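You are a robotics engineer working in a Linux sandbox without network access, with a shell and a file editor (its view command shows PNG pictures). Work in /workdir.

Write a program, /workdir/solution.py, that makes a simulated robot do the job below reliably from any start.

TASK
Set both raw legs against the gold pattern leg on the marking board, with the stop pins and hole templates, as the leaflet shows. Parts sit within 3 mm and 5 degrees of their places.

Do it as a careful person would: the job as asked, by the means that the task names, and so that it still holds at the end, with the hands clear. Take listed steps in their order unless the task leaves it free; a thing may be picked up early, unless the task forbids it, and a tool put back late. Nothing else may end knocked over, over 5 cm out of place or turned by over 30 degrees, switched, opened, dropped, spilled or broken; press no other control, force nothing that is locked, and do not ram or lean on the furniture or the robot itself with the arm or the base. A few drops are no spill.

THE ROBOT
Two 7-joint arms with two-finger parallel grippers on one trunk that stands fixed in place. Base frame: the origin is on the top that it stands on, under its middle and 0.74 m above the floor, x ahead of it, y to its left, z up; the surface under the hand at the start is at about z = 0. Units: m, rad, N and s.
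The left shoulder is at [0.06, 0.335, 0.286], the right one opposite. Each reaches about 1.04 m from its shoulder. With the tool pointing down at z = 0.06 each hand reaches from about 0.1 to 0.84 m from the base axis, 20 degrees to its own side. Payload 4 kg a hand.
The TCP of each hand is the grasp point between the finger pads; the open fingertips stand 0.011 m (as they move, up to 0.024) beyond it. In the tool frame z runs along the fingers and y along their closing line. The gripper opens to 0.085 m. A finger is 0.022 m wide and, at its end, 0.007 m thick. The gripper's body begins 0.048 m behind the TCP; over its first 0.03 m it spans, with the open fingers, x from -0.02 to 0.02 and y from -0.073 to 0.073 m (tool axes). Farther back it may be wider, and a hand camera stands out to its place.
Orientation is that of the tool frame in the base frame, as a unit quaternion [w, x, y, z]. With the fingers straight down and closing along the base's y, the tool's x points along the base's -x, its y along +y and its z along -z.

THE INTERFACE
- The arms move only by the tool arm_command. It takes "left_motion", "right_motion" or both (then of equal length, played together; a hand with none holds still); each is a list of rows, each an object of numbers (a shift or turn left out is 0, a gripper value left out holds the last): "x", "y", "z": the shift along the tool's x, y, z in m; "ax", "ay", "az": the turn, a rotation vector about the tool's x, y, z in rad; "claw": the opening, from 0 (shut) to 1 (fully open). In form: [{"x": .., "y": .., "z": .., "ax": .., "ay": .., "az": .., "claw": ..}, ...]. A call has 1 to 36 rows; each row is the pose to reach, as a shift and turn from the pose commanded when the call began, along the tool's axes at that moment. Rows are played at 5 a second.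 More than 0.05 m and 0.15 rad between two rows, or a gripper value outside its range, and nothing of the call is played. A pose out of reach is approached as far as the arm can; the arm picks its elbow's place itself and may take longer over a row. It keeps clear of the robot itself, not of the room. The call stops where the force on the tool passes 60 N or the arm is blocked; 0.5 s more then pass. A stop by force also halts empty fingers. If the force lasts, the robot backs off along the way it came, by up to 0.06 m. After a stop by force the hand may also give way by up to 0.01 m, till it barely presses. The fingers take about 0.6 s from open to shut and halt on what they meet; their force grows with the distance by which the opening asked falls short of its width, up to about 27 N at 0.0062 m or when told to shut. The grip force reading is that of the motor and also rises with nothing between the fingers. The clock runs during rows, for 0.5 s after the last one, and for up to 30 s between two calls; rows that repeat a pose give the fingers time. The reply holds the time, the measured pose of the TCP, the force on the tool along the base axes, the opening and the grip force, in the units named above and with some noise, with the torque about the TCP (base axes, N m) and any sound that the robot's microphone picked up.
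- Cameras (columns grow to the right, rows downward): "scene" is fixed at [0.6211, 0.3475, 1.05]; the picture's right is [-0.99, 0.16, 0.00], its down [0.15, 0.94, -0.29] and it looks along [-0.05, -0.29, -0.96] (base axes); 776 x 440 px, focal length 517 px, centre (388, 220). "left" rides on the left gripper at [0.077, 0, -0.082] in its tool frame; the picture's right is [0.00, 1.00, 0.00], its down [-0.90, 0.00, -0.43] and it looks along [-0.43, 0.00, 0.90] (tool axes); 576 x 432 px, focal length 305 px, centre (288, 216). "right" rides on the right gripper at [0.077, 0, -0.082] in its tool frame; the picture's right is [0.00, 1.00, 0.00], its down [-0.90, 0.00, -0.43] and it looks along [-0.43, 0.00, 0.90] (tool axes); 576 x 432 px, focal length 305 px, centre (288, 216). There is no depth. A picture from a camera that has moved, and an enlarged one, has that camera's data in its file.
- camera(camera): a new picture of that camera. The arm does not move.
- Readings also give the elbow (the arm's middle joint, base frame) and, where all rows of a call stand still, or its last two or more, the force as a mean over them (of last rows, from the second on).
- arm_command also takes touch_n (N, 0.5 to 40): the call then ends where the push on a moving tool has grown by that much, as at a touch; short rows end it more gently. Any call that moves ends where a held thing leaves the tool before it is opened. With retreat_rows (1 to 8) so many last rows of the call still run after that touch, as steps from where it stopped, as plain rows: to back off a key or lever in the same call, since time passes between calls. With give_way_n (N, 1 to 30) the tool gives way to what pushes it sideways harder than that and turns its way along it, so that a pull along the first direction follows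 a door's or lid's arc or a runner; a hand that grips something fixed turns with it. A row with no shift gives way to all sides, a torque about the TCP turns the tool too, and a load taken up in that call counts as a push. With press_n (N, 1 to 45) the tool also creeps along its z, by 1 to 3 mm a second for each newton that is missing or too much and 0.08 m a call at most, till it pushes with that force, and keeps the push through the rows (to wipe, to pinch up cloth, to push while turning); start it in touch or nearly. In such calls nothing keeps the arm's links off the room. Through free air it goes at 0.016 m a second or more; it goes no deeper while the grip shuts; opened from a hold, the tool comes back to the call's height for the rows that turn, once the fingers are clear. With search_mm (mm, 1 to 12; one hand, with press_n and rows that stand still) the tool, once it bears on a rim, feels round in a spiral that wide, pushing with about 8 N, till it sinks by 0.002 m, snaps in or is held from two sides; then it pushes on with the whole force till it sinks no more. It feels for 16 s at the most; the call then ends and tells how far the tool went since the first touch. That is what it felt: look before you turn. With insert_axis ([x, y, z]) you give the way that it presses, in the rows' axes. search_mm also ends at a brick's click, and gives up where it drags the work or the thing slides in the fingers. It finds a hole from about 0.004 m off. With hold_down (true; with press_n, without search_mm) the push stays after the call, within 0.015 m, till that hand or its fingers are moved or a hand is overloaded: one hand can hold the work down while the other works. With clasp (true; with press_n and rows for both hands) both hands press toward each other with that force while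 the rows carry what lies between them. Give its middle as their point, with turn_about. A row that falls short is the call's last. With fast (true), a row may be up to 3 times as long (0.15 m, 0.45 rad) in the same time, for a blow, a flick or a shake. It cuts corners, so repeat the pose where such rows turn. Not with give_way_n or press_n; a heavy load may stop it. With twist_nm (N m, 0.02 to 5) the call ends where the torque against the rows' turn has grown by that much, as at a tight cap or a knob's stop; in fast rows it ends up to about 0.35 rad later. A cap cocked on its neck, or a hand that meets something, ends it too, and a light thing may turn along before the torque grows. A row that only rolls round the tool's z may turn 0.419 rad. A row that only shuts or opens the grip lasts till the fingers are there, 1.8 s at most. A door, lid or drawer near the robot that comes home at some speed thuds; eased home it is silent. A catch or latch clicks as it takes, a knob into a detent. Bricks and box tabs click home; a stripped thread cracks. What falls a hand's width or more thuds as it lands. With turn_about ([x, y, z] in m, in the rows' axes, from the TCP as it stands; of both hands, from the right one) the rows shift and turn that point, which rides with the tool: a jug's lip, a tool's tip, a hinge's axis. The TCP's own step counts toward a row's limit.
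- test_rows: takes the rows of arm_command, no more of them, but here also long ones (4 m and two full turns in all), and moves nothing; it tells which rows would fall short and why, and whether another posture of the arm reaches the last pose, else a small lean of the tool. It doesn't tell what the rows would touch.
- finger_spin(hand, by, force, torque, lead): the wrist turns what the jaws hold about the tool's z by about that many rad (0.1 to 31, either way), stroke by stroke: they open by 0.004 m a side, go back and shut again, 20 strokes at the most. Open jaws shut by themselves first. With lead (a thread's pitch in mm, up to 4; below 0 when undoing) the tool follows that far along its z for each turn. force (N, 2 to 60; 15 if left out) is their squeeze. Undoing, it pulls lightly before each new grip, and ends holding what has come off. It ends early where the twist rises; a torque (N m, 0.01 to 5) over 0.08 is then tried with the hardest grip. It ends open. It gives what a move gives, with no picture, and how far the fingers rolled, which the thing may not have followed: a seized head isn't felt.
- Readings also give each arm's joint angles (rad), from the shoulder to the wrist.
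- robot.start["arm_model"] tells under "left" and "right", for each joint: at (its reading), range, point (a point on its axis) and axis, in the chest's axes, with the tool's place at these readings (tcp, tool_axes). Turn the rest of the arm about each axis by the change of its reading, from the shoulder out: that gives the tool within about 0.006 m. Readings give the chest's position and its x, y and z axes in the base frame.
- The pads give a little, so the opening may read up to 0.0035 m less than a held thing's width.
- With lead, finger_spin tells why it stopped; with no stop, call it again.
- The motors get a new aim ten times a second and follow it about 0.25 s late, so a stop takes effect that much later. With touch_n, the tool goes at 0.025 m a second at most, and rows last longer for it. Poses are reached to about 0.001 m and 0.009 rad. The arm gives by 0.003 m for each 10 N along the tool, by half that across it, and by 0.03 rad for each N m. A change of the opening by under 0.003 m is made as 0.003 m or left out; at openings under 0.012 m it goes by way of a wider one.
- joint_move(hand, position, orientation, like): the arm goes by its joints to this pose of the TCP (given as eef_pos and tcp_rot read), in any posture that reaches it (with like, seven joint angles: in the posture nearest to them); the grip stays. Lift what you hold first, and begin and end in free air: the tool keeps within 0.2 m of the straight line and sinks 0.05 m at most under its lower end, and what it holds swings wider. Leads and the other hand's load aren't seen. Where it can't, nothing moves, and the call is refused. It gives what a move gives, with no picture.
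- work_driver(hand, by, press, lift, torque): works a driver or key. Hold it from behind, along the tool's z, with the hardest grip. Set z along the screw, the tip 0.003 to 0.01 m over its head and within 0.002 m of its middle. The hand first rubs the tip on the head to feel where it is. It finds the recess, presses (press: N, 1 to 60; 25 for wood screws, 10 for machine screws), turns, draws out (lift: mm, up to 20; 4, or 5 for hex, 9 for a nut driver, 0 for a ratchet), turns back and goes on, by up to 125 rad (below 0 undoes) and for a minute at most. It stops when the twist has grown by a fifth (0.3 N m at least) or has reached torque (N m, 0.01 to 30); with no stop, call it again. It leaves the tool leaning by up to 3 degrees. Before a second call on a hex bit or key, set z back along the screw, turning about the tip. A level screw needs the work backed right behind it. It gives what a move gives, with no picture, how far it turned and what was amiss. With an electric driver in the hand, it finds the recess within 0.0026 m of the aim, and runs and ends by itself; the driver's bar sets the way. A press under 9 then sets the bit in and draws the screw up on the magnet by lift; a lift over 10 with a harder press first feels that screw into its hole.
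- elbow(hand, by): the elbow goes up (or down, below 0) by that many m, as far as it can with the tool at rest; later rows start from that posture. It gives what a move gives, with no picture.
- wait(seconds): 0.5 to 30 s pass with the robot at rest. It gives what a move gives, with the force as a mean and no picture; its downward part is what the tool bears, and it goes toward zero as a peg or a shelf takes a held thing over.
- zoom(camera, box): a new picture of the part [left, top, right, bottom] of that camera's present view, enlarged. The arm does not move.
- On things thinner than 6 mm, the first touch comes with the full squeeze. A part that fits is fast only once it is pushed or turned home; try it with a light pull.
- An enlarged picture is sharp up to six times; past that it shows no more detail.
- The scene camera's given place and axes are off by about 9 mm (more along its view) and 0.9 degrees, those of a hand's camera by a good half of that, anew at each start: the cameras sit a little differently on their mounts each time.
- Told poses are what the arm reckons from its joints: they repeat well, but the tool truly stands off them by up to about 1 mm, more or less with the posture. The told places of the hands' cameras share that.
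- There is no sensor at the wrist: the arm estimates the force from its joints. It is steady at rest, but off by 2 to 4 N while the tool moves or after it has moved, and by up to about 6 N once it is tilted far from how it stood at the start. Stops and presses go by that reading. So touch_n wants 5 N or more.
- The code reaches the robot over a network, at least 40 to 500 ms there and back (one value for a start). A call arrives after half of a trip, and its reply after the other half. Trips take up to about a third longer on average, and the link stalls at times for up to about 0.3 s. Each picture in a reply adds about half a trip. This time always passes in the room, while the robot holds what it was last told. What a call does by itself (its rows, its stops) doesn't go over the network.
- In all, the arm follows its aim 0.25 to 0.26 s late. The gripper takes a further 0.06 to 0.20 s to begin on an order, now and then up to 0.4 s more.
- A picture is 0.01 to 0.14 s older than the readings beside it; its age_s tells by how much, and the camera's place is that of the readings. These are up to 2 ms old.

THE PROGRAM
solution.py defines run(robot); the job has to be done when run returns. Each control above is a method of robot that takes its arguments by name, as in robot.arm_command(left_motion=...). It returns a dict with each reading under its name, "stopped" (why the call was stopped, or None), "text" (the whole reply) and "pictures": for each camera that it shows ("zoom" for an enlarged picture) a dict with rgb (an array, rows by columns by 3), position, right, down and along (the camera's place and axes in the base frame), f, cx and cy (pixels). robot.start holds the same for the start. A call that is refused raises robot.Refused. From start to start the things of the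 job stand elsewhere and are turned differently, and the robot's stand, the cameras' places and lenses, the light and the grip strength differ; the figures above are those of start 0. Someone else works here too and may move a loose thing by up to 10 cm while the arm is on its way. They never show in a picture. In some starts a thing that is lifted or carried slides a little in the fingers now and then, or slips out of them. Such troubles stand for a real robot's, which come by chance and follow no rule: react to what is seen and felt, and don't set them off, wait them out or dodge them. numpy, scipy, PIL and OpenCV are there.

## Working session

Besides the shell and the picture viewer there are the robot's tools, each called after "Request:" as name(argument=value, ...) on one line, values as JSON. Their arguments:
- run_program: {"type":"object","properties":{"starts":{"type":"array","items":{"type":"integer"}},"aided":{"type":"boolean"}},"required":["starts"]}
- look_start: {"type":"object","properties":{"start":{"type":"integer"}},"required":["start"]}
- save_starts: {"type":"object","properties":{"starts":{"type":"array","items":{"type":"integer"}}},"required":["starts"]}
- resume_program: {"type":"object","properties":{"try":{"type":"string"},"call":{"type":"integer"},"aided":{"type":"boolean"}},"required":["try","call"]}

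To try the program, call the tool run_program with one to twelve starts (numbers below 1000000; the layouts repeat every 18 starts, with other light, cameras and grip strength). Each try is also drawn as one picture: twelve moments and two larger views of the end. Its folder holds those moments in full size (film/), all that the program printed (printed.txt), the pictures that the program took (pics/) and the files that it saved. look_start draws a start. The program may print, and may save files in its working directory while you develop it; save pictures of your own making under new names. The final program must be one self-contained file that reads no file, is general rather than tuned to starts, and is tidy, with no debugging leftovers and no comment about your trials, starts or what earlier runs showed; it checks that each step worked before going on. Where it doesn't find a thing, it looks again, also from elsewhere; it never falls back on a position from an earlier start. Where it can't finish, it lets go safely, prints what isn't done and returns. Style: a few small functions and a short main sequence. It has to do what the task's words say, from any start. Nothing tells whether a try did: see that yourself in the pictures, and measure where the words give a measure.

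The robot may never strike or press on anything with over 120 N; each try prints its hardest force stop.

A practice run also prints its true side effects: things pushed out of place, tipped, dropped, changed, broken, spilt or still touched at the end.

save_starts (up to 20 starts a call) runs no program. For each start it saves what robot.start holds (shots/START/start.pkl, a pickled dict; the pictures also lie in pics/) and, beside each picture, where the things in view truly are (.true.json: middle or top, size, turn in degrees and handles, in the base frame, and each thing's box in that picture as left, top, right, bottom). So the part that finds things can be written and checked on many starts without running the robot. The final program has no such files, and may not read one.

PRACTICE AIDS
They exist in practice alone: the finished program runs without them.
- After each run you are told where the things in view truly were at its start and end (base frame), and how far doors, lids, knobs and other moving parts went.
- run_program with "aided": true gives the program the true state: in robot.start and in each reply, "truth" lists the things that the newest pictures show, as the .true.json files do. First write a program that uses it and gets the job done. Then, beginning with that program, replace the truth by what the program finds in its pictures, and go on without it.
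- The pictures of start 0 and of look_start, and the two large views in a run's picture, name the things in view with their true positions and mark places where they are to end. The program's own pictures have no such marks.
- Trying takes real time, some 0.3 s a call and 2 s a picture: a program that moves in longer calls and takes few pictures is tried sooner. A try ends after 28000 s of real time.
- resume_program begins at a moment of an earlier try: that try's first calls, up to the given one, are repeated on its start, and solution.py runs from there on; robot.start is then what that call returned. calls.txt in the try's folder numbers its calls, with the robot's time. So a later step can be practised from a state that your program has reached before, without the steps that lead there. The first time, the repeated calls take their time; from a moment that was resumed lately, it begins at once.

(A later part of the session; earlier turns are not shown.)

```bash
cd /workdir && cat src/10_geometry.py src/20_things.py src/30_planning.py
```

```text
"""Set the pattern leg, two raw legs, two stop pins and two hole templates on the marking board.

Every thing is known by its shape and is found by fitting that shape to edges in the pictures.
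Poses are 4 x 4 matrices in the base frame. Shapes are given in mm, all else in m and rad.
"""
from contextlib import suppress
from dataclasses import dataclass, replace
from functools import cache
from itertools import product

import cv2
import numpy as np
from numpy.linalg import inv, norm
from scipy.ndimage import gaussian_filter1d
from scipy.spatial import ConvexHull
from scipy.spatial.transform import Rotation

MM = 0.001


class Trouble(Exception):
    """A step did not work as planned."""


# ---------------------------------------------------------------- geometry

def pose(position=(0, 0, 0), turn=(0, 0, 0)):
    matrix = np.eye(4)
    matrix[:3, :3] = Rotation.from_rotvec(turn).as_matrix()
    matrix[:3, 3] = position
    return matrix


def spin(x=0.0, y=0.0, z=0.0):
    """A turn by degrees about x, then y, then z."""
    return pose(turn=Rotation.from_euler("xyz", [x, y, z], degrees=True).as_rotvec())


def shifted(poses, shift):
    poses = np.array(poses)
    poses[..., :3, 3] += shift
    return poses


def raised(poses, height):
    return shifted(poses, (0, 0, height))


def apply(poses, points):
    return np.asarray(points) @ poses[..., :3, :3].swapaxes(-1, -2) + poses[..., None, :3, 3]


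def turn_of(matrix):
    return Rotation.from_matrix(matrix[..., :3, :3]).as_rotvec()


def difference(a, b):
    """Distance and angle between two poses."""
    return norm(a[:3, 3] - b[:3, 3]), norm(turn_of(inv(a) @ b))


def between(a, b, step, turn_step):
    """Evenly spaced poses on the straight way from a to b, without a."""
    distance, angle = difference(a, b)
    count = int(max(1, np.ceil(distance / step), np.ceil(angle / turn_step)))
    share = np.arange(1, count + 1)[:, None] / count
    poses = shifted(np.tile(a, (count, 1, 1)), share * (b[:3, 3] - a[:3, 3]))
    poses[:, :3, :3] = a[:3, :3] @ Rotation.from_rotvec(share * turn_of(inv(a) @ b)).as_matrix()
    return poses


def unit(vectors):
    return vectors / np.maximum(norm(vectors, axis=-1, keepdims=True), 1e-12)


def box(x, y, z):
    return np.array(list(product(x, y, z)), float)


def circle(x, y, z, radius, corners=24):
    angle = np.arange(corners) * 2 * np.pi / corners
    return np.c_[x + radius * np.cos(angle), y + radius * np.sin(angle), np.full(corners, z)]


def lathe(x, y, *profile):
    return np.vstack([circle(x, y, z, radius) for z, radius in profile])


class Shape:
    """Convex pieces and flat round marks, with their edges cut into short bits."""

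    def __init__(self, pieces, marks=(), bit=8):
        self.pieces = [piece * MM for piece in pieces]
        self.corners = np.vstack(self.pieces)
        self.middle = (self.corners.min(0) + self.corners.max(0)) / 2
        self.radius = norm(self.corners - self.middle, axis=1).max()
        hulls = [ConvexHull(piece) for piece in self.pieces]
        self.planes = [np.unique(hull.equations.round(7), axis=0) for hull in hulls]
        edges = [edge for hull in hulls for edge in self.edges_of(hull)]
        for ring in (circle(*mark) * MM for mark in marks):
            edges += [(a, b, (0, 0, 1), (0, 0, 1), a) for a, b in zip(ring, np.roll(ring, 1, 0))]
        bits = []
        for a, b, left, right, core in edges:
            count = int(np.ceil(norm(b - a) / (bit * MM)))
            bits += [(a + (b - a) * (i + 0.5) / count, (b - a) / count / 2, left, right, core)
                     for i in range(count)]
        bits = np.array(bits)
        at, left, right = bits[:, 0], bits[:, 2] * 0.3 * MM, bits[:, 3] * 0.3 * MM
        flush = (self.distance(at + left - right) < 0) | (self.distance(at - left + right) < 0)
        flush &= self.distance(at + left + right) > 0
        self.at, self.half, self.left, self.right, core = bits[~flush].swapaxes(0, 1)
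        bend = (self.left * self.right).sum(1)
        self.sharp = (bend < 0.8) | (bend > 0.99999)
        self.inner = 0.6 * self.at + 0.4 * core
        points = np.vstack([self.corners, self.at, self.inner])
        self.skin = points[np.unique((points / (1.5 * bit * MM)).round(), axis=0, return_index=True)[1]]

    @staticmethod
    def edges_of(hull):
        for i, (triangle, neighbours) in enumerate(zip(hull.simplices, hull.neighbors)):
            for k, j in enumerate(neighbours):
                left, right = hull.equations[[i, j], :3]
                if i < j and left @ right < 0.9999:
                    yield *hull.points[np.delete(triangle, k)], left, right, hull.points.mean(0)

    def distance(self, points):
        """How far the points are outside the shape; never overstated."""
        return np.min([(points @ p[:, :3].T + p[:, 3]).max(-1) for p in self.planes], axis=0)

    def hides(self, points, eye):
        hidden = np.zeros(len(points), bool)
        for planes in self.planes:
            height = points @ planes[:, :3].T + planes[:, 3] + MM
            slope = (eye - points) @ planes[:, :3].T + 1e-12
            enter = np.where(slope < 0, -height / slope, 0).max(1)
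            leave = np.where(slope > 0, -height / slope, 1).min(1)
            hidden |= enter.clip(0, 1) < leave.clip(0, 1)
        return hidden

    def outline(self, eye):
        """The edge bits that show from the eye, which is given in the shape's frame."""
        sight = unit(eye - self.at)
        facing = np.sort([(self.left * sight).sum(1), (self.right * sight).sum(1)], axis=0)
        shown = np.flatnonzero((facing[0] < 0) & (facing[1] > 0) | self.sharp & (facing[0] > 0.2))
        return shown[~self.hides(self.at[shown], eye)]


# ---------------------------------------------------------------- the things of the job

@dataclass(eq=False)
class Kind:
    name: str
    shape: Shape
    colour: str = ""
    rests: tuple = (np.eye(4),)     # the ways in which it can lie on the table
    turns: int = 1                  # how often it looks the same in a turn about its own z
    grips: tuple = ()
    sink: float = 0.0               # how deep it goes into its seat
    lean: float = 90.0              # how far the tool may lean when it is seated, in degrees
    ends: tuple = ((0, 0, 0),) * 2  # a light and a dark point, by which its ends are told apart


@dataclass(eq=False)
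class Thing:
    kind: Kind
    pose: np.ndarray

    @property
    def middle(self):
        return apply(self.pose, self.kind.shape.middle)[0]

    @property
    def skin(self):
        return apply(self.pose, self.kind.shape.skin)

    def moved(self, motion):
        return Thing(self.kind, motion @ self.pose)


@dataclass(eq=False)
class Grip:
    pose: np.ndarray                # of the tool, in the thing's frame
    width: float
    cost: float


def fingertip(gap):
    """How far the fingertips stand beyond the TCP."""
    return np.interp(gap, [0.016, 0.042, 0.060, 0.085], [0.0242, 0.022, 0.0189, 0.0108])


def grips(height, width, yaws, tilts, depth, sides=(0,), cost=0.0, at=(0, 0)):
    """Grips on a point of a thing, which lies on the pads by depth from the tips and by side from their middle."""
    return [Grip(pose(np.r_[at, height] * MM) @ spin(180, tilt, yaw)
                 @ pose((side * MM, 0, depth * MM - fingertip(width * MM))), width * MM, cost + abs(side) / 20)
            for yaw, tilt, side in product(yaws, tilts, sides)]


def lying(shape, *turns):
    return [raised(turn, -apply(turn, shape.corners)[:, 2].min()) for turn in turns]


def leg(name, colour, cut, holes):
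    bar, length, edge = (-47.8, -32.2), (-47.8, 47.8), 41.75
    plate = [(-47.8, -47.8), (edge, -47.8), (edge, edge - cut), (edge - cut, edge), (-47.8, edge)]
    shape = Shape([box(bar, bar, (0, 177.8)), box(length, bar, (0, 15.8)), box(bar, length, (0, 15.8)),
                   np.array([(x, y, z) for x, y in plate for z in (0, 3)])], holes)
    post = dict(width=16, yaws=range(0, 360, 90), at=(-40, -40))
    on_post = (grips(160, tilts=(0, -15, 15), depth=14, sides=(0, -6, 6), **post)
               + grips(145, tilts=(-30, 30, -45, 45, -60, 60, -75, 75), depth=19, **post)
               + grips(70, tilts=(-45, 45), depth=4.5, sides=(-6.5, 6.5), cost=3, **post))
    return Kind(name, shape, colour, lying(shape, spin(), spin(x=90), spin(y=-90)), 1, on_post, 9 * MM, 20)


def pin():
    shape = Shape([lathe(0, 0, (14, 8), (55, 8), (56, 7)), lathe(0, 0, (0, 4), (1, 5), (14, 5))], bit=5)
    yaws = range(0, 360, 30)
    on_head = (grips(47, 16, yaws, (0, -15, 15, -30, 30, -45, 45), depth=10)
               + grips(44, 16, yaws, (-45, 45, -60, 60), depth=4.5, sides=(-6.5, 6.5), cost=1)
               + grips(42, 16, yaws, (-90, 90), depth=6, cost=1))
    by_ends = [Grip(pose((0, 0, 0.028)) @ spin(90, 0, yaw) @ spin(z=flip) @ pose((side * MM, 0, 5 * MM - fingertip(0.056))), 0.056, 3)
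               for yaw, flip, side in product(yaws, (0, 180), (0, -6, 6))]
    return Kind("stop pin", shape, "dark", lying(shape, spin(), spin(y=90)), 12, on_head + by_ends, 14 * MM,
                ends=((0, 0, 7), (0, 0, 49)))


def template():
    feet = [box((-9, 9), (16.7 * side, 20.7 * side), (0, 10)) for side in (-1, 1)]
    shape = Shape([box((-9, 9), (-20.7, 20.7), (10, 22)), *feet],
                  [(0, 8, 22, 3.7), (0, -8, 22, 6.2), (0, -8, 22, 4.2)], bit=4)
    upright = (0, -15, 15, -30, 30, -45, 45)
    on_body = (grips(16, 41.4, (0, 180), upright, depth=7) + grips(17, 18, (90, 270), upright, depth=5, cost=0.5)
               + grips(11, 41.4, (0, 180), (-45, 45, -90, 90, -135, 135, 180), depth=5, sides=(-6, 0, 6), cost=2)
               + grips(16, 18, (90, 270), (-45, 45, -90, 90, -135, 135), depth=7, cost=2))
    rests = lying(shape, spin(), spin(y=90), spin(y=-90), spin(x=180), spin(x=90), spin(x=-90))
    return Kind("hole template", shape, "red", rests, 1, on_body, 10 * MM, ends=((0, 8, 22), (0, -8, 22)))


def board():
    tops = [((-93.3, -88.8), (-58.4, -30.4)), ((-100.9, -94.8), (-12.5, 19.5)), ((102.1, 108.2), (-14.5, 1.5))]
    stops = [np.vstack([box(x, y, [24.1]), box(np.add(x, (-2, 2)), np.add(y, (-2, 2)), (16, 22.1))])
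             for top in tops for x, y in (top, top[::-1])]
    dowel = lathe(-59.4, -59.4, (16, 3.25), (23, 3.25), (26, 1.5))
    holes = [(12.05, 80.2, 15.2, 5.5), (80.2, 12.05, 15.2, 5.5)]
    washers = [(x, y, 17.4, 8) for x, y in product((-106.1, 106.1), repeat=2)]
    slab = box((-119.4, 119.4), (-119.4, 119.4), (0, 16))
    return Kind("marking board", Shape([slab, dowel, *stops], holes + washers), "blue")


def leaflet():
    sheet = np.array([(x, y, z) for x, z in [(-96.5, 0), (96.5, 0), (53.5, 265)] for y in (-210, 210)], float)
    return Kind("leaflet", Shape([sheet], bit=20), "pale")


GOLD = leg("gold pattern leg", "gold", 16.3, [(15, 15, 3, 3.75), (36, -40, 16, 2.5), (-40, 36, 16, 2.5)])
RAW = leg("raw leg", "grey", 0, [])
PIN, TEMPLATE, BOARD, LEAFLET = pin(), template(), board(), leaflet()
BLOCK = Kind("pin block", Shape([box((-50, 50), (-22, 22), (0, 22))], [(-25, 0, 22, 5.5), (25, 0, 22, 5.5)], 5),
             "wood", turns=2)
WALL = Kind("wall", Shape([box((0, 500), (-1500, 1500), (0, 1500))], bit=1000))
STAND = Kind("robot's stand", Shape([
    lathe(0, 0, (0, 50), (85, 50)), box((-105, 72), (-27, 27), (85, 112)),
    np.vstack([circle(0, 0, 110, 22), circle(-215, 0, 1000, 22)]),
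    *[lathe(60, y, (0, 52), (335, 52)) for y in (-330, 330)]], bit=1000))


@dataclass(eq=False)
class Step:
    name: str
    kind: Kind
    place: np.ndarray               # in the board's frame, whose x points to the leaflet
    bias: tuple = (0, 0, 0)         # mm off the place, away from other parts and toward the chamfers


def place(x, y, z, yaw=0):
    return pose(np.array([x, y, z]) * MM) @ spin(z=yaw)


STEPS = [Step("gold pattern leg", GOLD, place(-44.4, -44.4, 16, 180)),
         Step("left raw leg", RAW, place(-44.4, 51.6, 16, 90), (-0.6, 0.6, 0)),
         Step("far raw leg", RAW, place(51.6, -44.4, 16, -90), (0.6, -0.6, 0)),
         Step("left stop pin", PIN, place(12.05, 80.2, 2), (0.6, 0, 0)),
         Step("far stop pin", PIN, place(80.2, 12.05, 2), (0, 0.6, 0)),
         Step("near hole template", TEMPLATE, place(-80.4, 3.6, 22, 180)),
         Step("right hole template", TEMPLATE, place(3.6, -80.4, 22, 90))]


# ---------------------------------------------------------------- reach and free room

UPPER_ARM, FOREARM, WRIST_TO_TCP = 0.4208, 0.3145, 0.3095
CAMERA = pose((0.077, 0, -0.082)) @ spin(y=-25.5) @ spin(z=90)
BACK_OFF = pose((0, 0, -0.06))
FINGER_ROOM, LIFT = 14 * MM, 32 * MM
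RANDOM = np.random.default_rng(0)


def posture(shoulder, tools):
    """Joint angles with the elbow up, the elbow and wrist points, and how far the nearest joint limit is."""
    wrist = tools[:, :3, 3] - WRIST_TO_TCP * tools[:, :3, 2]
    x, y, z = (wrist - shoulder).T
    out, span, heading = np.hypot(x, y), np.sqrt(x * x + y * y + z * z), np.arctan2(y, x)
    bend = np.arccos(np.clip((span**2 - UPPER_ARM**2 - FOREARM**2) / (2 * UPPER_ARM * FOREARM), -1, 1))
    lean = np.arctan2(out, z) - np.arctan2(FOREARM * np.sin(bend), UPPER_ARM + FOREARM * np.cos(bend))
    elbow = shoulder + UPPER_ARM * np.c_[np.sin(lean) * x / out, np.sin(lean) * y / out, np.cos(lean)]
    side, ahead = np.c_[-y, x, 0 * z] / out[:, None], unit(wrist - elbow)
    hand = np.stack([np.cross(side, ahead), side, ahead], axis=1) @ tools[:, :3, :3]
    twist, nod = np.arctan2(hand[:, 1, 2], hand[:, 0, 2]), np.arccos(hand[:, 2, 2].clip(-1, 1))
    roll = np.arctan2(-hand[:, 2, 1], hand[:, 2, 0])
    slack = np.min([2.48 - bend, bend - 0.3, 1.95 - nod, nod - 0.2, 1.8 - abs(twist), 2.75 - abs(roll),
                    2.4 - abs(heading), 5 * (out - 0.15)], axis=0)
    return np.c_[heading, lean, 0 * lean, bend, twist, nod, roll], elbow, wrist, slack


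def filled(x, y, z, radius):
    """Balls (x, y, z, radius) that fill a box given in mm."""
    axes = [np.linspace(a + radius, b - radius, int(np.ceil((b - a - 2 * radius) / (1.6 * radius))) + 1)
            for a, b in (x, y, z)]
    return box(*axes) @ np.eye(3, 4) * MM + (0, 0, 0, radius * MM)


@cache
def hand_balls(gap):
    """The hand in its tool frame, as balls; all but the fingers with room to spare."""
    y, tip = gap / 2 / MM, fingertip(gap) / MM
    finger = np.vstack([filled((-11, 11), (y, y + 7), (tip - 38, tip), 3.5),
                        filled((-11, 11), (y, y + 14), (tip - 44, tip - 6), 7),
                        filled((-14, 14), (y + 2, y + 34), (tip - 66, tip - 36), 14),
                        filled((-20, 20), (25, 77), (-100, -38), 20)])
    body = [filled((-28, 28), (-45, 45), (-110, -46), 28), filled((-46, 46), (-46, 46), (-265, -85), 46),
            filled((-54, 54), (-54, 54), (-364, -230), 54), filled((30, 92), (-54, 54), (-188, -130), 29),
            filled((55, 105), (-25, 25), (-135, -73), 25)]
    return np.vstack([finger, finger * (1, -1, 1, 1), *body])


@cache
def hand_in_view(gap):
    """What the hand hides from its own camera."""
    y, tip = gap / 2 / MM - 1.5, fingertip(gap) / MM
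    finger = np.vstack([box((-14, 14), (y, y + 17), [tip + 3]), box((-18, 18), (y, y + 44), [tip - 36]),
                        box((-24, 24), (max(y - 25, 5), 85), [-65])])
    return Kind("hand", Shape([finger, finger * (1, -1, 1), box((-28, 28), (-50, 50), (-70, -46))], bit=1000))


def clearance(balls, things):
    """For each set of balls, the least distance to the table and the things, up to 3 cm."""
    points, radii = balls[..., :3], balls[..., 3]
    room = np.minimum(points[..., 2] - radii, 0.03)
    for thing in things:
        corners = apply(thing.pose, thing.kind.shape.corners)
        low, high = corners.min(0), corners.max(0)
        near = (abs(points - (low + high) / 2) - (high - low) / 2).max(-1) < radii + 0.03
        distance = thing.kind.shape.distance(apply(inv(thing.pose), points[near])) - radii[near]
        room[near] = np.minimum(room[near], distance)
    return room.min(-1)


def robot_balls(shoulder, tools, gap, load=None):
    """Hand, load and arm at each of the tool poses. The load's pose is in the tool frame."""
    balls = hand_balls(round(gap, 3))
    if load:
        balls = np.vstack([balls, load.skin @ np.eye(3, 4)])
    _, elbow, wrist, _ = posture(shoulder, tools)
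    share = np.linspace(0, 1, 6)[:, None, None]
    links = np.vstack([elbow + share * (wrist - elbow), elbow + 0.6 * share * (shoulder - elbow)]).swapaxes(0, 1)
    radii = np.r_[balls[:, 3], np.linspace(0.1, 0.06, 6), np.linspace(0.1, 0.07, 6)]
    points = np.concatenate([apply(tools, balls[:, :3]), links], axis=1)
    return np.dstack([points, np.broadcast_to(radii, points.shape[:2])])


def effort(shoulder, tools, gap, things, load=None):
    """How awkward each tool pose is: infinite if it is out of reach or touches something."""
    slack = posture(shoulder, tools)[3]
    room = np.zeros(len(tools))
    if (slack > 0).any():
        room[slack > 0] = clearance(robot_balls(shoulder, tools[slack > 0], gap, load), things)
    return np.where(room > 1 * MM, 0.006 / (room + 1e-9) + (0.5 - slack).clip(0), np.inf)


def bent_way(shoulder, start, goal, freedom):
    """Poses that swing about the shoulder from start to goal, by two random corners."""
    x, y, z = (np.array([start[:3, 3], goal[:3, 3]]) - shoulder).T
    ends = np.c_[np.arctan2(y, x), np.hypot(x, y), z]
    detour = RANDOM.normal(0, (0.3, 0.12, 0.15), (2, 3)) * freedom * (RANDOM.random((2, 3)) < (0.5, 0.5, 1))
    corners = np.vstack([ends[0], ends + np.c_[detour[:, :2], abs(detour[:, 2])], ends[1]])
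    if RANDOM.random() < freedom / 2:
        corners[1:3, 2] = corners[:, 2].max()
    turning = (norm(np.diff(corners, axis=0), axis=1) + 0.01) * (RANDOM.random(3) < (0.3, 1, 0.3))
    corners = np.c_[corners, np.r_[0, turning.cumsum() / turning.sum()]]
    turn = turn_of(pose(turn=(0, 0, ends[0, 0] - ends[1, 0])) @ goal @ inv(start))

    def poses(stages, rounds):
        heading, out, up, share = (np.interp(stages, range(4), values) for values in corners.T)
        swing = Rotation.from_rotvec(np.outer(heading - heading[0] + 2 * np.pi * rounds * share, (0, 0, 1)))
        way = np.tile(start, (len(stages), 1, 1))
        way[:, :3, :3] = (swing * Rotation.from_rotvec(np.outer(share, turn))).as_matrix() @ start[:3, :3]
        way[:, :3, 3] = shoulder + np.c_[out * np.cos(heading), out * np.sin(heading), up]
        return way

    stages = np.linspace(0, 3, 46)
    roll = posture(shoulder, poses(stages, 0))[0][:, 6]
    rounds = round((np.unwrap(roll)[-1] - roll[-1]) / (2 * np.pi))
    way = poses(stages, rounds)
    steps = inv(way[:-1]) @ way[1:]
    ticks = np.r_[0, np.maximum(norm(steps[:, :3, 3], axis=1) / 0.012, norm(turn_of(steps), axis=1) / 0.06).cumsum()]
    return poses(np.interp(np.linspace(0, ticks[-1], int(ticks[-1]) + 2), ticks, stages), rounds)


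def find_way(shoulder, start, goal, gap, things, load=None):
    """The easiest of many random ways, or None, and its cost. A load is carried as low as is safe."""
    best, least = None, np.inf
    cramped = np.isinf(effort(shoulder, start[None], gap, things, load)[0])
    for freedom in np.linspace(0, 1.2, 240):
        if best is not None and freedom > 0.4 and not load:
            break
        way = bent_way(shoulder, start, goal, freedom)
        length = (0.3 + 8 * bool(load) * (way[:, 2, 3] - min(start[2, 3], goal[2, 3]))).sum()
        if length + 0.4 * len(way) > least or np.isinf(effort(shoulder, way[6::6], gap, things, load)).any():
            continue
        costs = effort(shoulder, way, gap, things, load)
        if cramped:
            costs[:4] = costs[:4].clip(0, 8)
        cost = length + (costs + 5 * costs**2).sum()
        if cost < least:
            best, least = way, cost
    return best, least


@dataclass
class Move:
    """One way to take a thing and set it down at a goal."""
    arm: "Arm"
    thing: Thing
    grip: Grip
    goal: np.ndarray
    cost: float
    step: Step = None               # the step whose place the goal is, if any


def grip_costs(shoulder, kind, at, grips, things):
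    """How awkward it is to come to, or to leave, each grip on a thing of that kind at that pose."""
    tools, widths = at @ np.array([grip.pose for grip in grips]), np.array([grip.width for grip in grips])
    costs = np.where(abs(tools[:, 2, 1]) < 0.3, 3 * (1 + tools[:, 2, 2]), np.inf)
    with_it = things + [Thing(kind, at)]
    for width in set(widths):
        for step, lift, gap, around in [(np.eye(4), 0, width, things), (np.eye(4), LIFT, width, things),
                                        (np.eye(4), 0, width + FINGER_ROOM, with_it),
                                        (BACK_OFF, 0, width + FINGER_ROOM, with_it)]:
            left = (widths == width) & np.isfinite(costs)
            if left.any():
                costs[left] += effort(shoulder, raised(tools[left] @ step, lift), gap, around) / 2
    return costs


def moves(arms, thing, goal, things, lean=90):
    """All moves of the thing to the goal, the easiest first."""
    kind, found = thing.kind, []
    for arm in arms:
        taking = grip_costs(arm.shoulder, kind, thing.pose, kind.grips, things)
        usable = [(grip, grip.cost + cost) for grip, cost in zip(kind.grips, taking) if np.isfinite(cost)]
        for turned in (goal @ spin(z=360 * k / kind.turns) for k in range(kind.turns) if usable):
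            setting = grip_costs(arm.shoulder, kind, turned, [grip for grip, _ in usable], things)
            found += [Move(arm, thing, grip, turned, cost + more + 0.2 * difference(thing.pose, turned)[1])
                      for (grip, cost), more in zip(usable, setting)
                      if np.isfinite(more) and -(turned @ grip.pose)[2, 2] > np.cos(np.radians(lean))]
    return sorted(found, key=lambda move: move.cost)


def detours(arms, thing, goal, things, board):
    """Moves to free spots on the table from where the thing can be taken anew for the goal."""
    kind, found = thing.kind, []
    for _ in range(2000):
        rest = kind.rests[RANDOM.integers(len(kind.rests)) if thing.pose[2, 2] < 0.5 else 0]
        spot = board.pose @ pose(RANDOM.uniform((-0.26, -0.4, 0), (0.16, 0.4, 0))) @ spin(z=RANDOM.uniform(0, 360)) @ rest
        if clearance(apply(spot, kind.shape.skin) @ np.eye(3, 4) + (0, 0, 0.03, 0.0), things) < 0.025:
            continue
        first = moves(arms, thing, spot, things)
        second = first and moves(arms, Thing(kind, spot), goal, things, kind.lean)
        if second:
            found.append(replace(first[0], cost=first[0].cost + second[0].cost + 3 * difference(thing.pose, spot)[0]))
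        if len(found) >= 12:
            break
    return sorted(found, key=lambda move: move.cost)
```

```bash
cd /workdir && cat src/40_vision.py src/50_arm.py
```

```text
# ---------------------------------------------------------------- seeing

def tones(rgb):
    """Brightness, redness and yellowness, as logarithms so that shadows keep their colour."""
    red, green, blue = cv2.split(np.log(cv2.GaussianBlur(rgb.astype(np.float32), (0, 0), 0.8) + 10))
    return cv2.merge([(red + green + blue) / 3, red - green, green - blue])


def wood_tone(rgb):
    pixels = tones(rgb)[::3, ::3].reshape(-1, 3)
    return np.median(pixels[(pixels[:, 1] > 0.08) & (pixels[:, 2] > 0.1)], axis=0)


def sample(image, pixels):
    flat = pixels.reshape(len(pixels), -1, 2).astype(np.float32)
    return cv2.remap(image, flat, None, cv2.INTER_LINEAR).reshape(pixels.shape[:-1] + image.shape[2:])


class View:
    """A picture from a hand camera, with what is known to be in the way of things in it."""

    def __init__(self, picture, mount, wood, hand):
        axes = np.transpose([picture["right"], picture["down"], picture["along"]])
        self.told = pose(picture["position"], turn_of(axes))
        self.pose = self.told @ mount
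        self.focal, self.centre = picture["f"], np.array([picture["cx"], picture["cy"]]) - 0.5
        self.size = np.array(picture["rgb"].shape[1::-1])
        self.image = tones(picture["rgb"]) - np.float32(wood)
        self.image[..., 0] -= np.median(self.image[..., 0])
        self.hand = hand

    @property
    def eye(self):
        return self.pose[:3, 3]

    def pixels(self, points):
        seen = (points - self.eye) @ self.pose[:3, :3]
        return seen[..., :2] / np.maximum(seen[..., 2:], 0.01) * self.focal + self.centre

    def scale(self, point):
        """Pixels to a metre at that point."""
        return self.focal / norm(point - self.eye)

    def shows(self, points, things):
        pixels = self.pixels(points)
        shown = ((pixels > 3) & (pixels < self.size - 4)).all(1)
        for thing in [self.hand] + things:
            back = inv(thing.pose)
            shown[shown] = ~thing.kind.shape.hides(apply(back, points[shown]), apply(back, self.eye)[0])
        return shown

    def outline(self, thing, things):
        """The edge bits of the thing that this picture should show."""
        bits = thing.kind.shape.outline(apply(inv(thing.pose), self.eye)[0])
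        return bits[self.shows(apply(thing.pose, thing.kind.shape.at[bits]), things)]

    def colour(self, name):
        """How well each pixel has that colour, from 0 to 1."""
        light, red, yellow = cv2.split(self.image)
        grey = np.minimum((-red - yellow - 0.17) / 0.1, np.minimum(-yellow - 0.04, red + 0.36) / 0.05)
        fits = {"blue": lambda: np.minimum(-red - 0.28, -yellow - 0.25) / 0.08,
                "gold": lambda: np.minimum(yellow - red - 0.1, -red - 0.01) / 0.05,
                "red": lambda: (red - 0.12) / 0.12,
                "grey": lambda: grey,
                "dark": lambda: np.minimum((-light - 0.35) / 0.4, np.minimum(0.08 - red, red + 0.36) / 0.08),
                "pale": lambda: np.minimum((light - 0.1) / 0.2, np.minimum(-red - 0.06, red + 0.36) / 0.05),
                "wood": lambda: np.minimum((light - 0.06) / 0.15, (0.09 - abs(red)) / 0.04)}
        return fits[name]().clip(0, 1)


EDGE_WEIGHTS = np.float32([1, 2, 2])
RESTING = (0.01, 0.01, 1e-5, 1e-5, 1e-5, 0.2)
UNSURE = (0.01, 0.01, 0.008, 0.01, 0.01, 0.2)
FALLEN = (0.008, 0.008, 0.002, 0.12, 0.12, 0.2)
ASKEW = (0.003, 0.003, 0.003, 0.05, 0.05, 0.05)
BOLTED = (0.003, 0.003, 0.002, 0.004, 0.004, 0.005)
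HELD = (0.004, 0.002, 0.004, 0.015, 0.06, 0.03)


def edge_profiles(view, ends, reach):
    """For bits between two pixel ends: their middles, normals, and the edge strength along each normal."""
    middle, along = ends.mean(0), ends[1] - ends[0]
    normal = unit(along[:, ::-1] * (-1, 1))
    offsets = np.arange(-reach - 1, reach + 2)
    line = middle[:, None] + np.linspace(-0.45, 0.45, 5)[:, None] * along[:, None]
    values = sample(view.image, line[:, :, None] + offsets[:, None] * normal[:, None, None]).mean(1)
    return middle, normal, norm((values[:, 2:] - values[:, :-2]) * EDGE_WEIGHTS, axis=2)


def match_edges(view, thing, bits, within):
    """The likeliest edge for each bit within about that distance: its pixel, normal and weight."""
    shape, sigma = thing.kind.shape, max(within * view.scale(thing.middle), 1.2)
    ends = view.pixels(apply(thing.pose, shape.at[bits] + shape.half[bits] * [[[-1]], [[1]]]))
    reach = int(2.5 * sigma) + 1
    middle, normal, strength = edge_profiles(view, ends, reach)
    before, here, after = strength[:, :-2], strength[:, 1:-1], strength[:, 2:]
    offsets = np.arange(1 - reach, reach) + 0.5 * (after - before) / np.maximum(2 * here - before - after, 1e-6)
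    merit = ((here >= before) & (here > after)) * here**2 / (here**2 + 0.12**2) * np.exp(-0.5 * (offsets / sigma)**2)
    best = np.arange(len(bits)), (merit * here**0.3).argmax(1)
    length = np.minimum(norm(ends[1] - ends[0], axis=1) / view.scale(thing.middle) / (4 * MM), 1)
    return middle + normal * offsets[best][:, None].clip(-reach, reach), normal, merit[best], length


def fit(scene, spread, things, first):
    """Fit the numbers x, each about 0 +- spread, so that the (view, thing) pairs of scene(x) match the pictures."""
    x, spread = np.zeros(len(spread)), np.asarray(spread)
    bits = [view.outline(thing, things) for view, thing in scene(x)]
    for within in np.geomspace(first, 0.3 * MM, 8) if any(map(len, bits)) else ():
        edges = [match_edges(*pair, shown, within) if len(shown) else None for pair, shown in zip(scene(x), bits)]

        def misses(x):
            return np.concatenate([
                ((view.pixels(apply(thing.pose, thing.kind.shape.at[shown])) - edge[0]) * edge[1]).sum(1)
                / max(0.5 * within * view.scale(thing.middle), 0.7)
                for (view, thing), shown, edge in zip(scene(x), bits, edges) if edge])

        miss, trust = misses(x), np.concatenate([edge[2] * edge[3] for edge in edges if edge])
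        slopes = np.transpose([misses(x + step) - miss for step in np.diag(spread) / 100]) * 100
        step = np.zeros(len(x))
        for _ in range(5):
            weighted = slopes.T * trust / (1 + (miss + slopes @ step)**2) / 4
            step = -np.linalg.solve(weighted @ slopes + np.eye(len(x)), weighted @ miss + x / spread)
        x = x + step * spread
    return x


def offset(views, group, things, spread, first, frame):
    """The motion that brings the group of things to where the pictures show it, spread along the frame's axes."""
    def motion(x):
        return frame @ pose(x[:3], x[3:]) @ inv(frame)

    def scene(x):
        shift = motion(x)
        return [(view, thing.moved(shift)) for view in views for thing in group]

    return motion(fit(scene, spread, things, first))


def refine(views, thing, things, spread, first=2 * MM):
    return thing.moved(offset(views, [thing], things, spread, first, pose(thing.middle)))


def lower_parts(*things):
    points = np.vstack([thing.skin for thing in things])
    return points[points[:, 2] < points[:, 2].min() + 0.09]


def right_way_round(view, thing):
    """From -1 to 1: whether the thing's light end shows lighter than its dark end."""
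    light, dark = sample(view.image, view.pixels(apply(thing.pose, np.array(thing.kind.ends) * MM)))[:, 0]
    return np.clip(light - dark, -1, 1)


def quality(view, thing, things, share=0.15):
    """How well the thing shows where it is thought to be, from 0 to 1, if that share of its outline is in sight."""
    shape, bits = thing.kind.shape, view.outline(thing, things)
    if len(bits) < max(share * len(shape.outline(apply(inv(thing.pose), view.eye)[0])), 10):
        return 0.0
    _, _, merit, length = match_edges(view, thing, bits, 0.5 * MM)
    colour = sample(view.colour(thing.kind.colour), view.pixels(apply(thing.pose, shape.inner[bits]))).mean()
    return np.average(merit, weights=length) * min(1.0, colour / 0.4)


def edge_maps(view, step):
    """Edge strength for eight directions, spread out by the step in pixels."""
    image = cv2.GaussianBlur(view.image * EDGE_WEIGHTS, (0, 0), max(step / 4, 0.3))
    dx, dy = (cv2.Sobel(image, -1, k, 1 - k) * max(step / 4, 1) / 4 for k in (1, 0))
    strength = (dx * dx + dy * dy).sum(2)
    angle = np.arctan2(2 * (dx * dy).sum(2), (dx * dx - dy * dy).sum(2))
    strength = strength / (strength + 0.15**2)
    wide = np.ones((int(step) | 1,) * 2)
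    maps = np.array([cv2.GaussianBlur(cv2.dilate(strength * np.exp(4 * np.cos(angle - k * np.pi / 4) - 4), wide),
                                      (0, 0), step / 3) for k in range(8)])
    return maps - 0.5 * np.array([cv2.blur(one, (int(8 * step),) * 2) for one in maps])


def search(view, kind, rests, spot, reach, things):
    """Poses near the spot, in any of those rests and yaws, that suit the picture best."""
    shape = kind.shape
    step = max(shape.radius / 25, reach / 12)
    grid = box(*[np.arange(-reach, reach + MM / 10, step)] * 2, [0])
    edges, colour = edge_maps(view, max(step * view.scale(spot), 1)), view.colour(kind.colour)
    found = []
    for rest in rests:
        yaws = 360 / (kind.turns if rest[2, 2] > 0.9 else 1)
        for yaw in np.arange(0, yaws, np.degrees(2 * step / shape.radius)):
            at = spin(z=yaw) @ rest
            at = shifted(at, (spot - apply(at, shape.middle)[0]) * (1, 1, 0))
            bits = view.outline(Thing(kind, at), things)
            if len(bits) < 12:
                continue
            length = norm(shape.half[bits], axis=1).cumsum()
            bits = bits[np.searchsorted(length, np.linspace(0, length[-1], 90))]
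            points = apply(at, shape.at[bits])
            along = view.pixels(apply(at, shape.at[bits] + shape.half[bits])) - view.pixels(points)
            way = (np.arctan2(along[:, 1], along[:, 0]) * 8 / np.pi + 4).round().astype(int) % 8
            u, v = view.pixels(points + grid[:, None]).round().clip(0, view.size - 1).astype(int).transpose(2, 0, 1)
            inner = sample(colour, view.pixels(apply(at, shape.inner[bits[::2]]) + grid[:, None]))
            score = edges[way, v, u].mean(1) + 0.3 * inner.mean(1)
            found.append((score.max(), Thing(kind, shifted(at, grid[score.argmax()]))))
    best = [thing for _, thing in sorted(found, key=lambda pair: -pair[0])[:5]]
    return best + [thing.moved(pose(thing.middle) @ spin(z=180) @ pose(-thing.middle)) for thing in best[:3]], step


def spots(view, kind, centre, things, floor):
    """Places around the centre, just over the floor, with a patch of the kind's colour and size."""
    cell = max(kind.shape.radius / 12, 3 * MM)
    axis = np.arange(-0.45, 0.45, cell)
    points = box(axis, axis, [min(kind.shape.middle[2], 0.015)]) + centre * (1, 1, 0)
    points[:, 2] += floor(points)
    colour = sample(view.colour(kind.colour), view.pixels(points).reshape(len(axis), -1, 2)).ravel()
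    colour[colour > 0] *= view.shows(points[colour > 0], things)
    size = np.ptp(kind.shape.corners, axis=0)[:2].mean() / cell
    near, far = (cv2.GaussianBlur(colour.reshape(len(axis), -1), (0, 0), size * k) for k in (0.35, 1.0))
    score = near - 0.8 * far
    peaks = np.flatnonzero((score == cv2.dilate(score, np.ones((int(size) | 1,) * 2))) & (score > 0.1))
    return points[peaks[np.argsort(-score.ravel()[peaks])]]


# ---------------------------------------------------------------- one arm

class Arm:
    def __init__(self, robot, side):
        self.robot, self.side = robot, side
        points = np.array(robot.start["arm_model"][side]["point"]) + robot.start["chest position"]
        self.shoulder = np.r_[points[0, :2], points[1, 2]]
        self.mount, self.wood = np.eye(4), wood_tone(robot.start["pictures"][side]["rgb"])
        self.load = None            # what the fingers hold, with its pose in the tool frame
        self.board_views, self.parked = [], False
        self.read(robot.start)

    def read(self, reply):
        turn = Rotation.from_quat(np.roll(reply[f"{self.side}_tcp_rot"], -1)).as_rotvec()
        self.tool = pose(reply[f"{self.side}_eef_pos"], turn)
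        self.gap, self.elbow = reply[f"{self.side}_finger_gap"], np.array(reply[f"{self.side}_elbow"])
        self.upper_twist = reply[f"{self.side}_joint angles"][2]

    def call(self, control, **arguments):
        """Use a control of the robot; tell whether it ran to its end."""
        try:
            reply = control(**arguments)
        except self.robot.Refused:
            return False
        self.read(reply)
        return not reply["stopped"]

    def play(self, rows, **options):
        self.parked = False
        return self.call(self.robot.arm_command, **{f"{self.side}_motion": rows}, **options)

    def follow(self, way, **options):
        """Go through the poses and come to rest, with the elbow kept up; tell whether nothing stopped the hand."""
        for part in np.array_split(way, len(way) // 14 + 1):
            steps = inv(self.tool) @ np.vstack([part, part[[-1, -1]]])
            rows = [dict(zip(("x", "y", "z", "ax", "ay", "az"), map(float, np.r_[step[:3, 3], turn_of(step)])))
                    for step in steps]
            if not self.play(rows, **options):
                return False
            if not options and norm(self.elbow - posture(self.shoulder, self.tool[None])[1]) > 0.07:
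                self.call(self.robot.elbow, hand=self.side, by=0.3)
        return True

    def slide(self, goal, step=0.01, **options):
        return self.follow(between(self.tool, goal, step, 0.05), **options)

    def set_gap(self, gap):
        self.play([{"claw": float(np.clip(gap / 0.085, 0, 1))}] * 3)

    def straighten(self, tool):
        """Bring the arm, in free air, to that pose in the posture that the plans count on."""
        signs = (-1, 1, 1, 1, 1, 1, 1) if self.side == "left" else (1, 1, -1, 1, -1, 1, -1)
        like = posture(self.shoulder, tool[None])[0][0] * signs
        turn = np.roll(Rotation.from_matrix(tool[:3, :3]).as_quat(), 1)
        self.call(self.robot.joint_move, hand=self.side, position=tool[:3, 3].tolist(), orientation=turn.tolist(),
                  like=like.tolist())

    def body(self):
        """The arm where it is now, as something for the other arm to keep clear of."""
        wrist = apply(self.tool, (0, 0, -WRIST_TO_TCP))[0]
        cube = box(*[(-0.05, 0.05)] * 3)
        links = [np.vstack([a + cube, b + cube]) for a, b in [(self.shoulder, self.elbow), (self.elbow, wrist)]]
        hand = apply(self.tool, box((-0.05, 0.1), (-0.075, 0.075), (-0.36, 0.025)))
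        return Thing(Kind("arm", Shape([piece / MM for piece in links + [hand]], bit=1000)), np.eye(4))

    def view_of(self, picture):
        return View(picture, self.mount, self.wood, Thing(hand_in_view(round(self.gap, 3)), self.tool))

    def picture(self):
        return self.view_of(self.robot.camera(camera=self.side)["pictures"][self.side])

    def close_up(self, view, points, spare):
        """An enlarged picture of those points of the view, with so much to spare around them."""
        pixels, spare = view.pixels(points).clip(0, view.size), spare * view.scale(points.mean(0))
        low, high = pixels.min(0) - spare, pixels.max(0) + spare
        half = view.size / 2 * np.clip(((high - low) / view.size).max(), 1 / 6, 1)
        middle = ((low + high) / 2).clip(half, view.size - half)
        frame = np.r_[middle - half, middle + half].round().astype(int).tolist()
        return self.view_of(self.robot.zoom(camera=self.side, box=frame)["pictures"]["zoom"])

    def pictures(self, *things):
        """The whole view, and a close one of the lower parts of the things."""
        view = self.picture()
        return [view, self.close_up(view, lower_parts(*things), 0.012)]
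```

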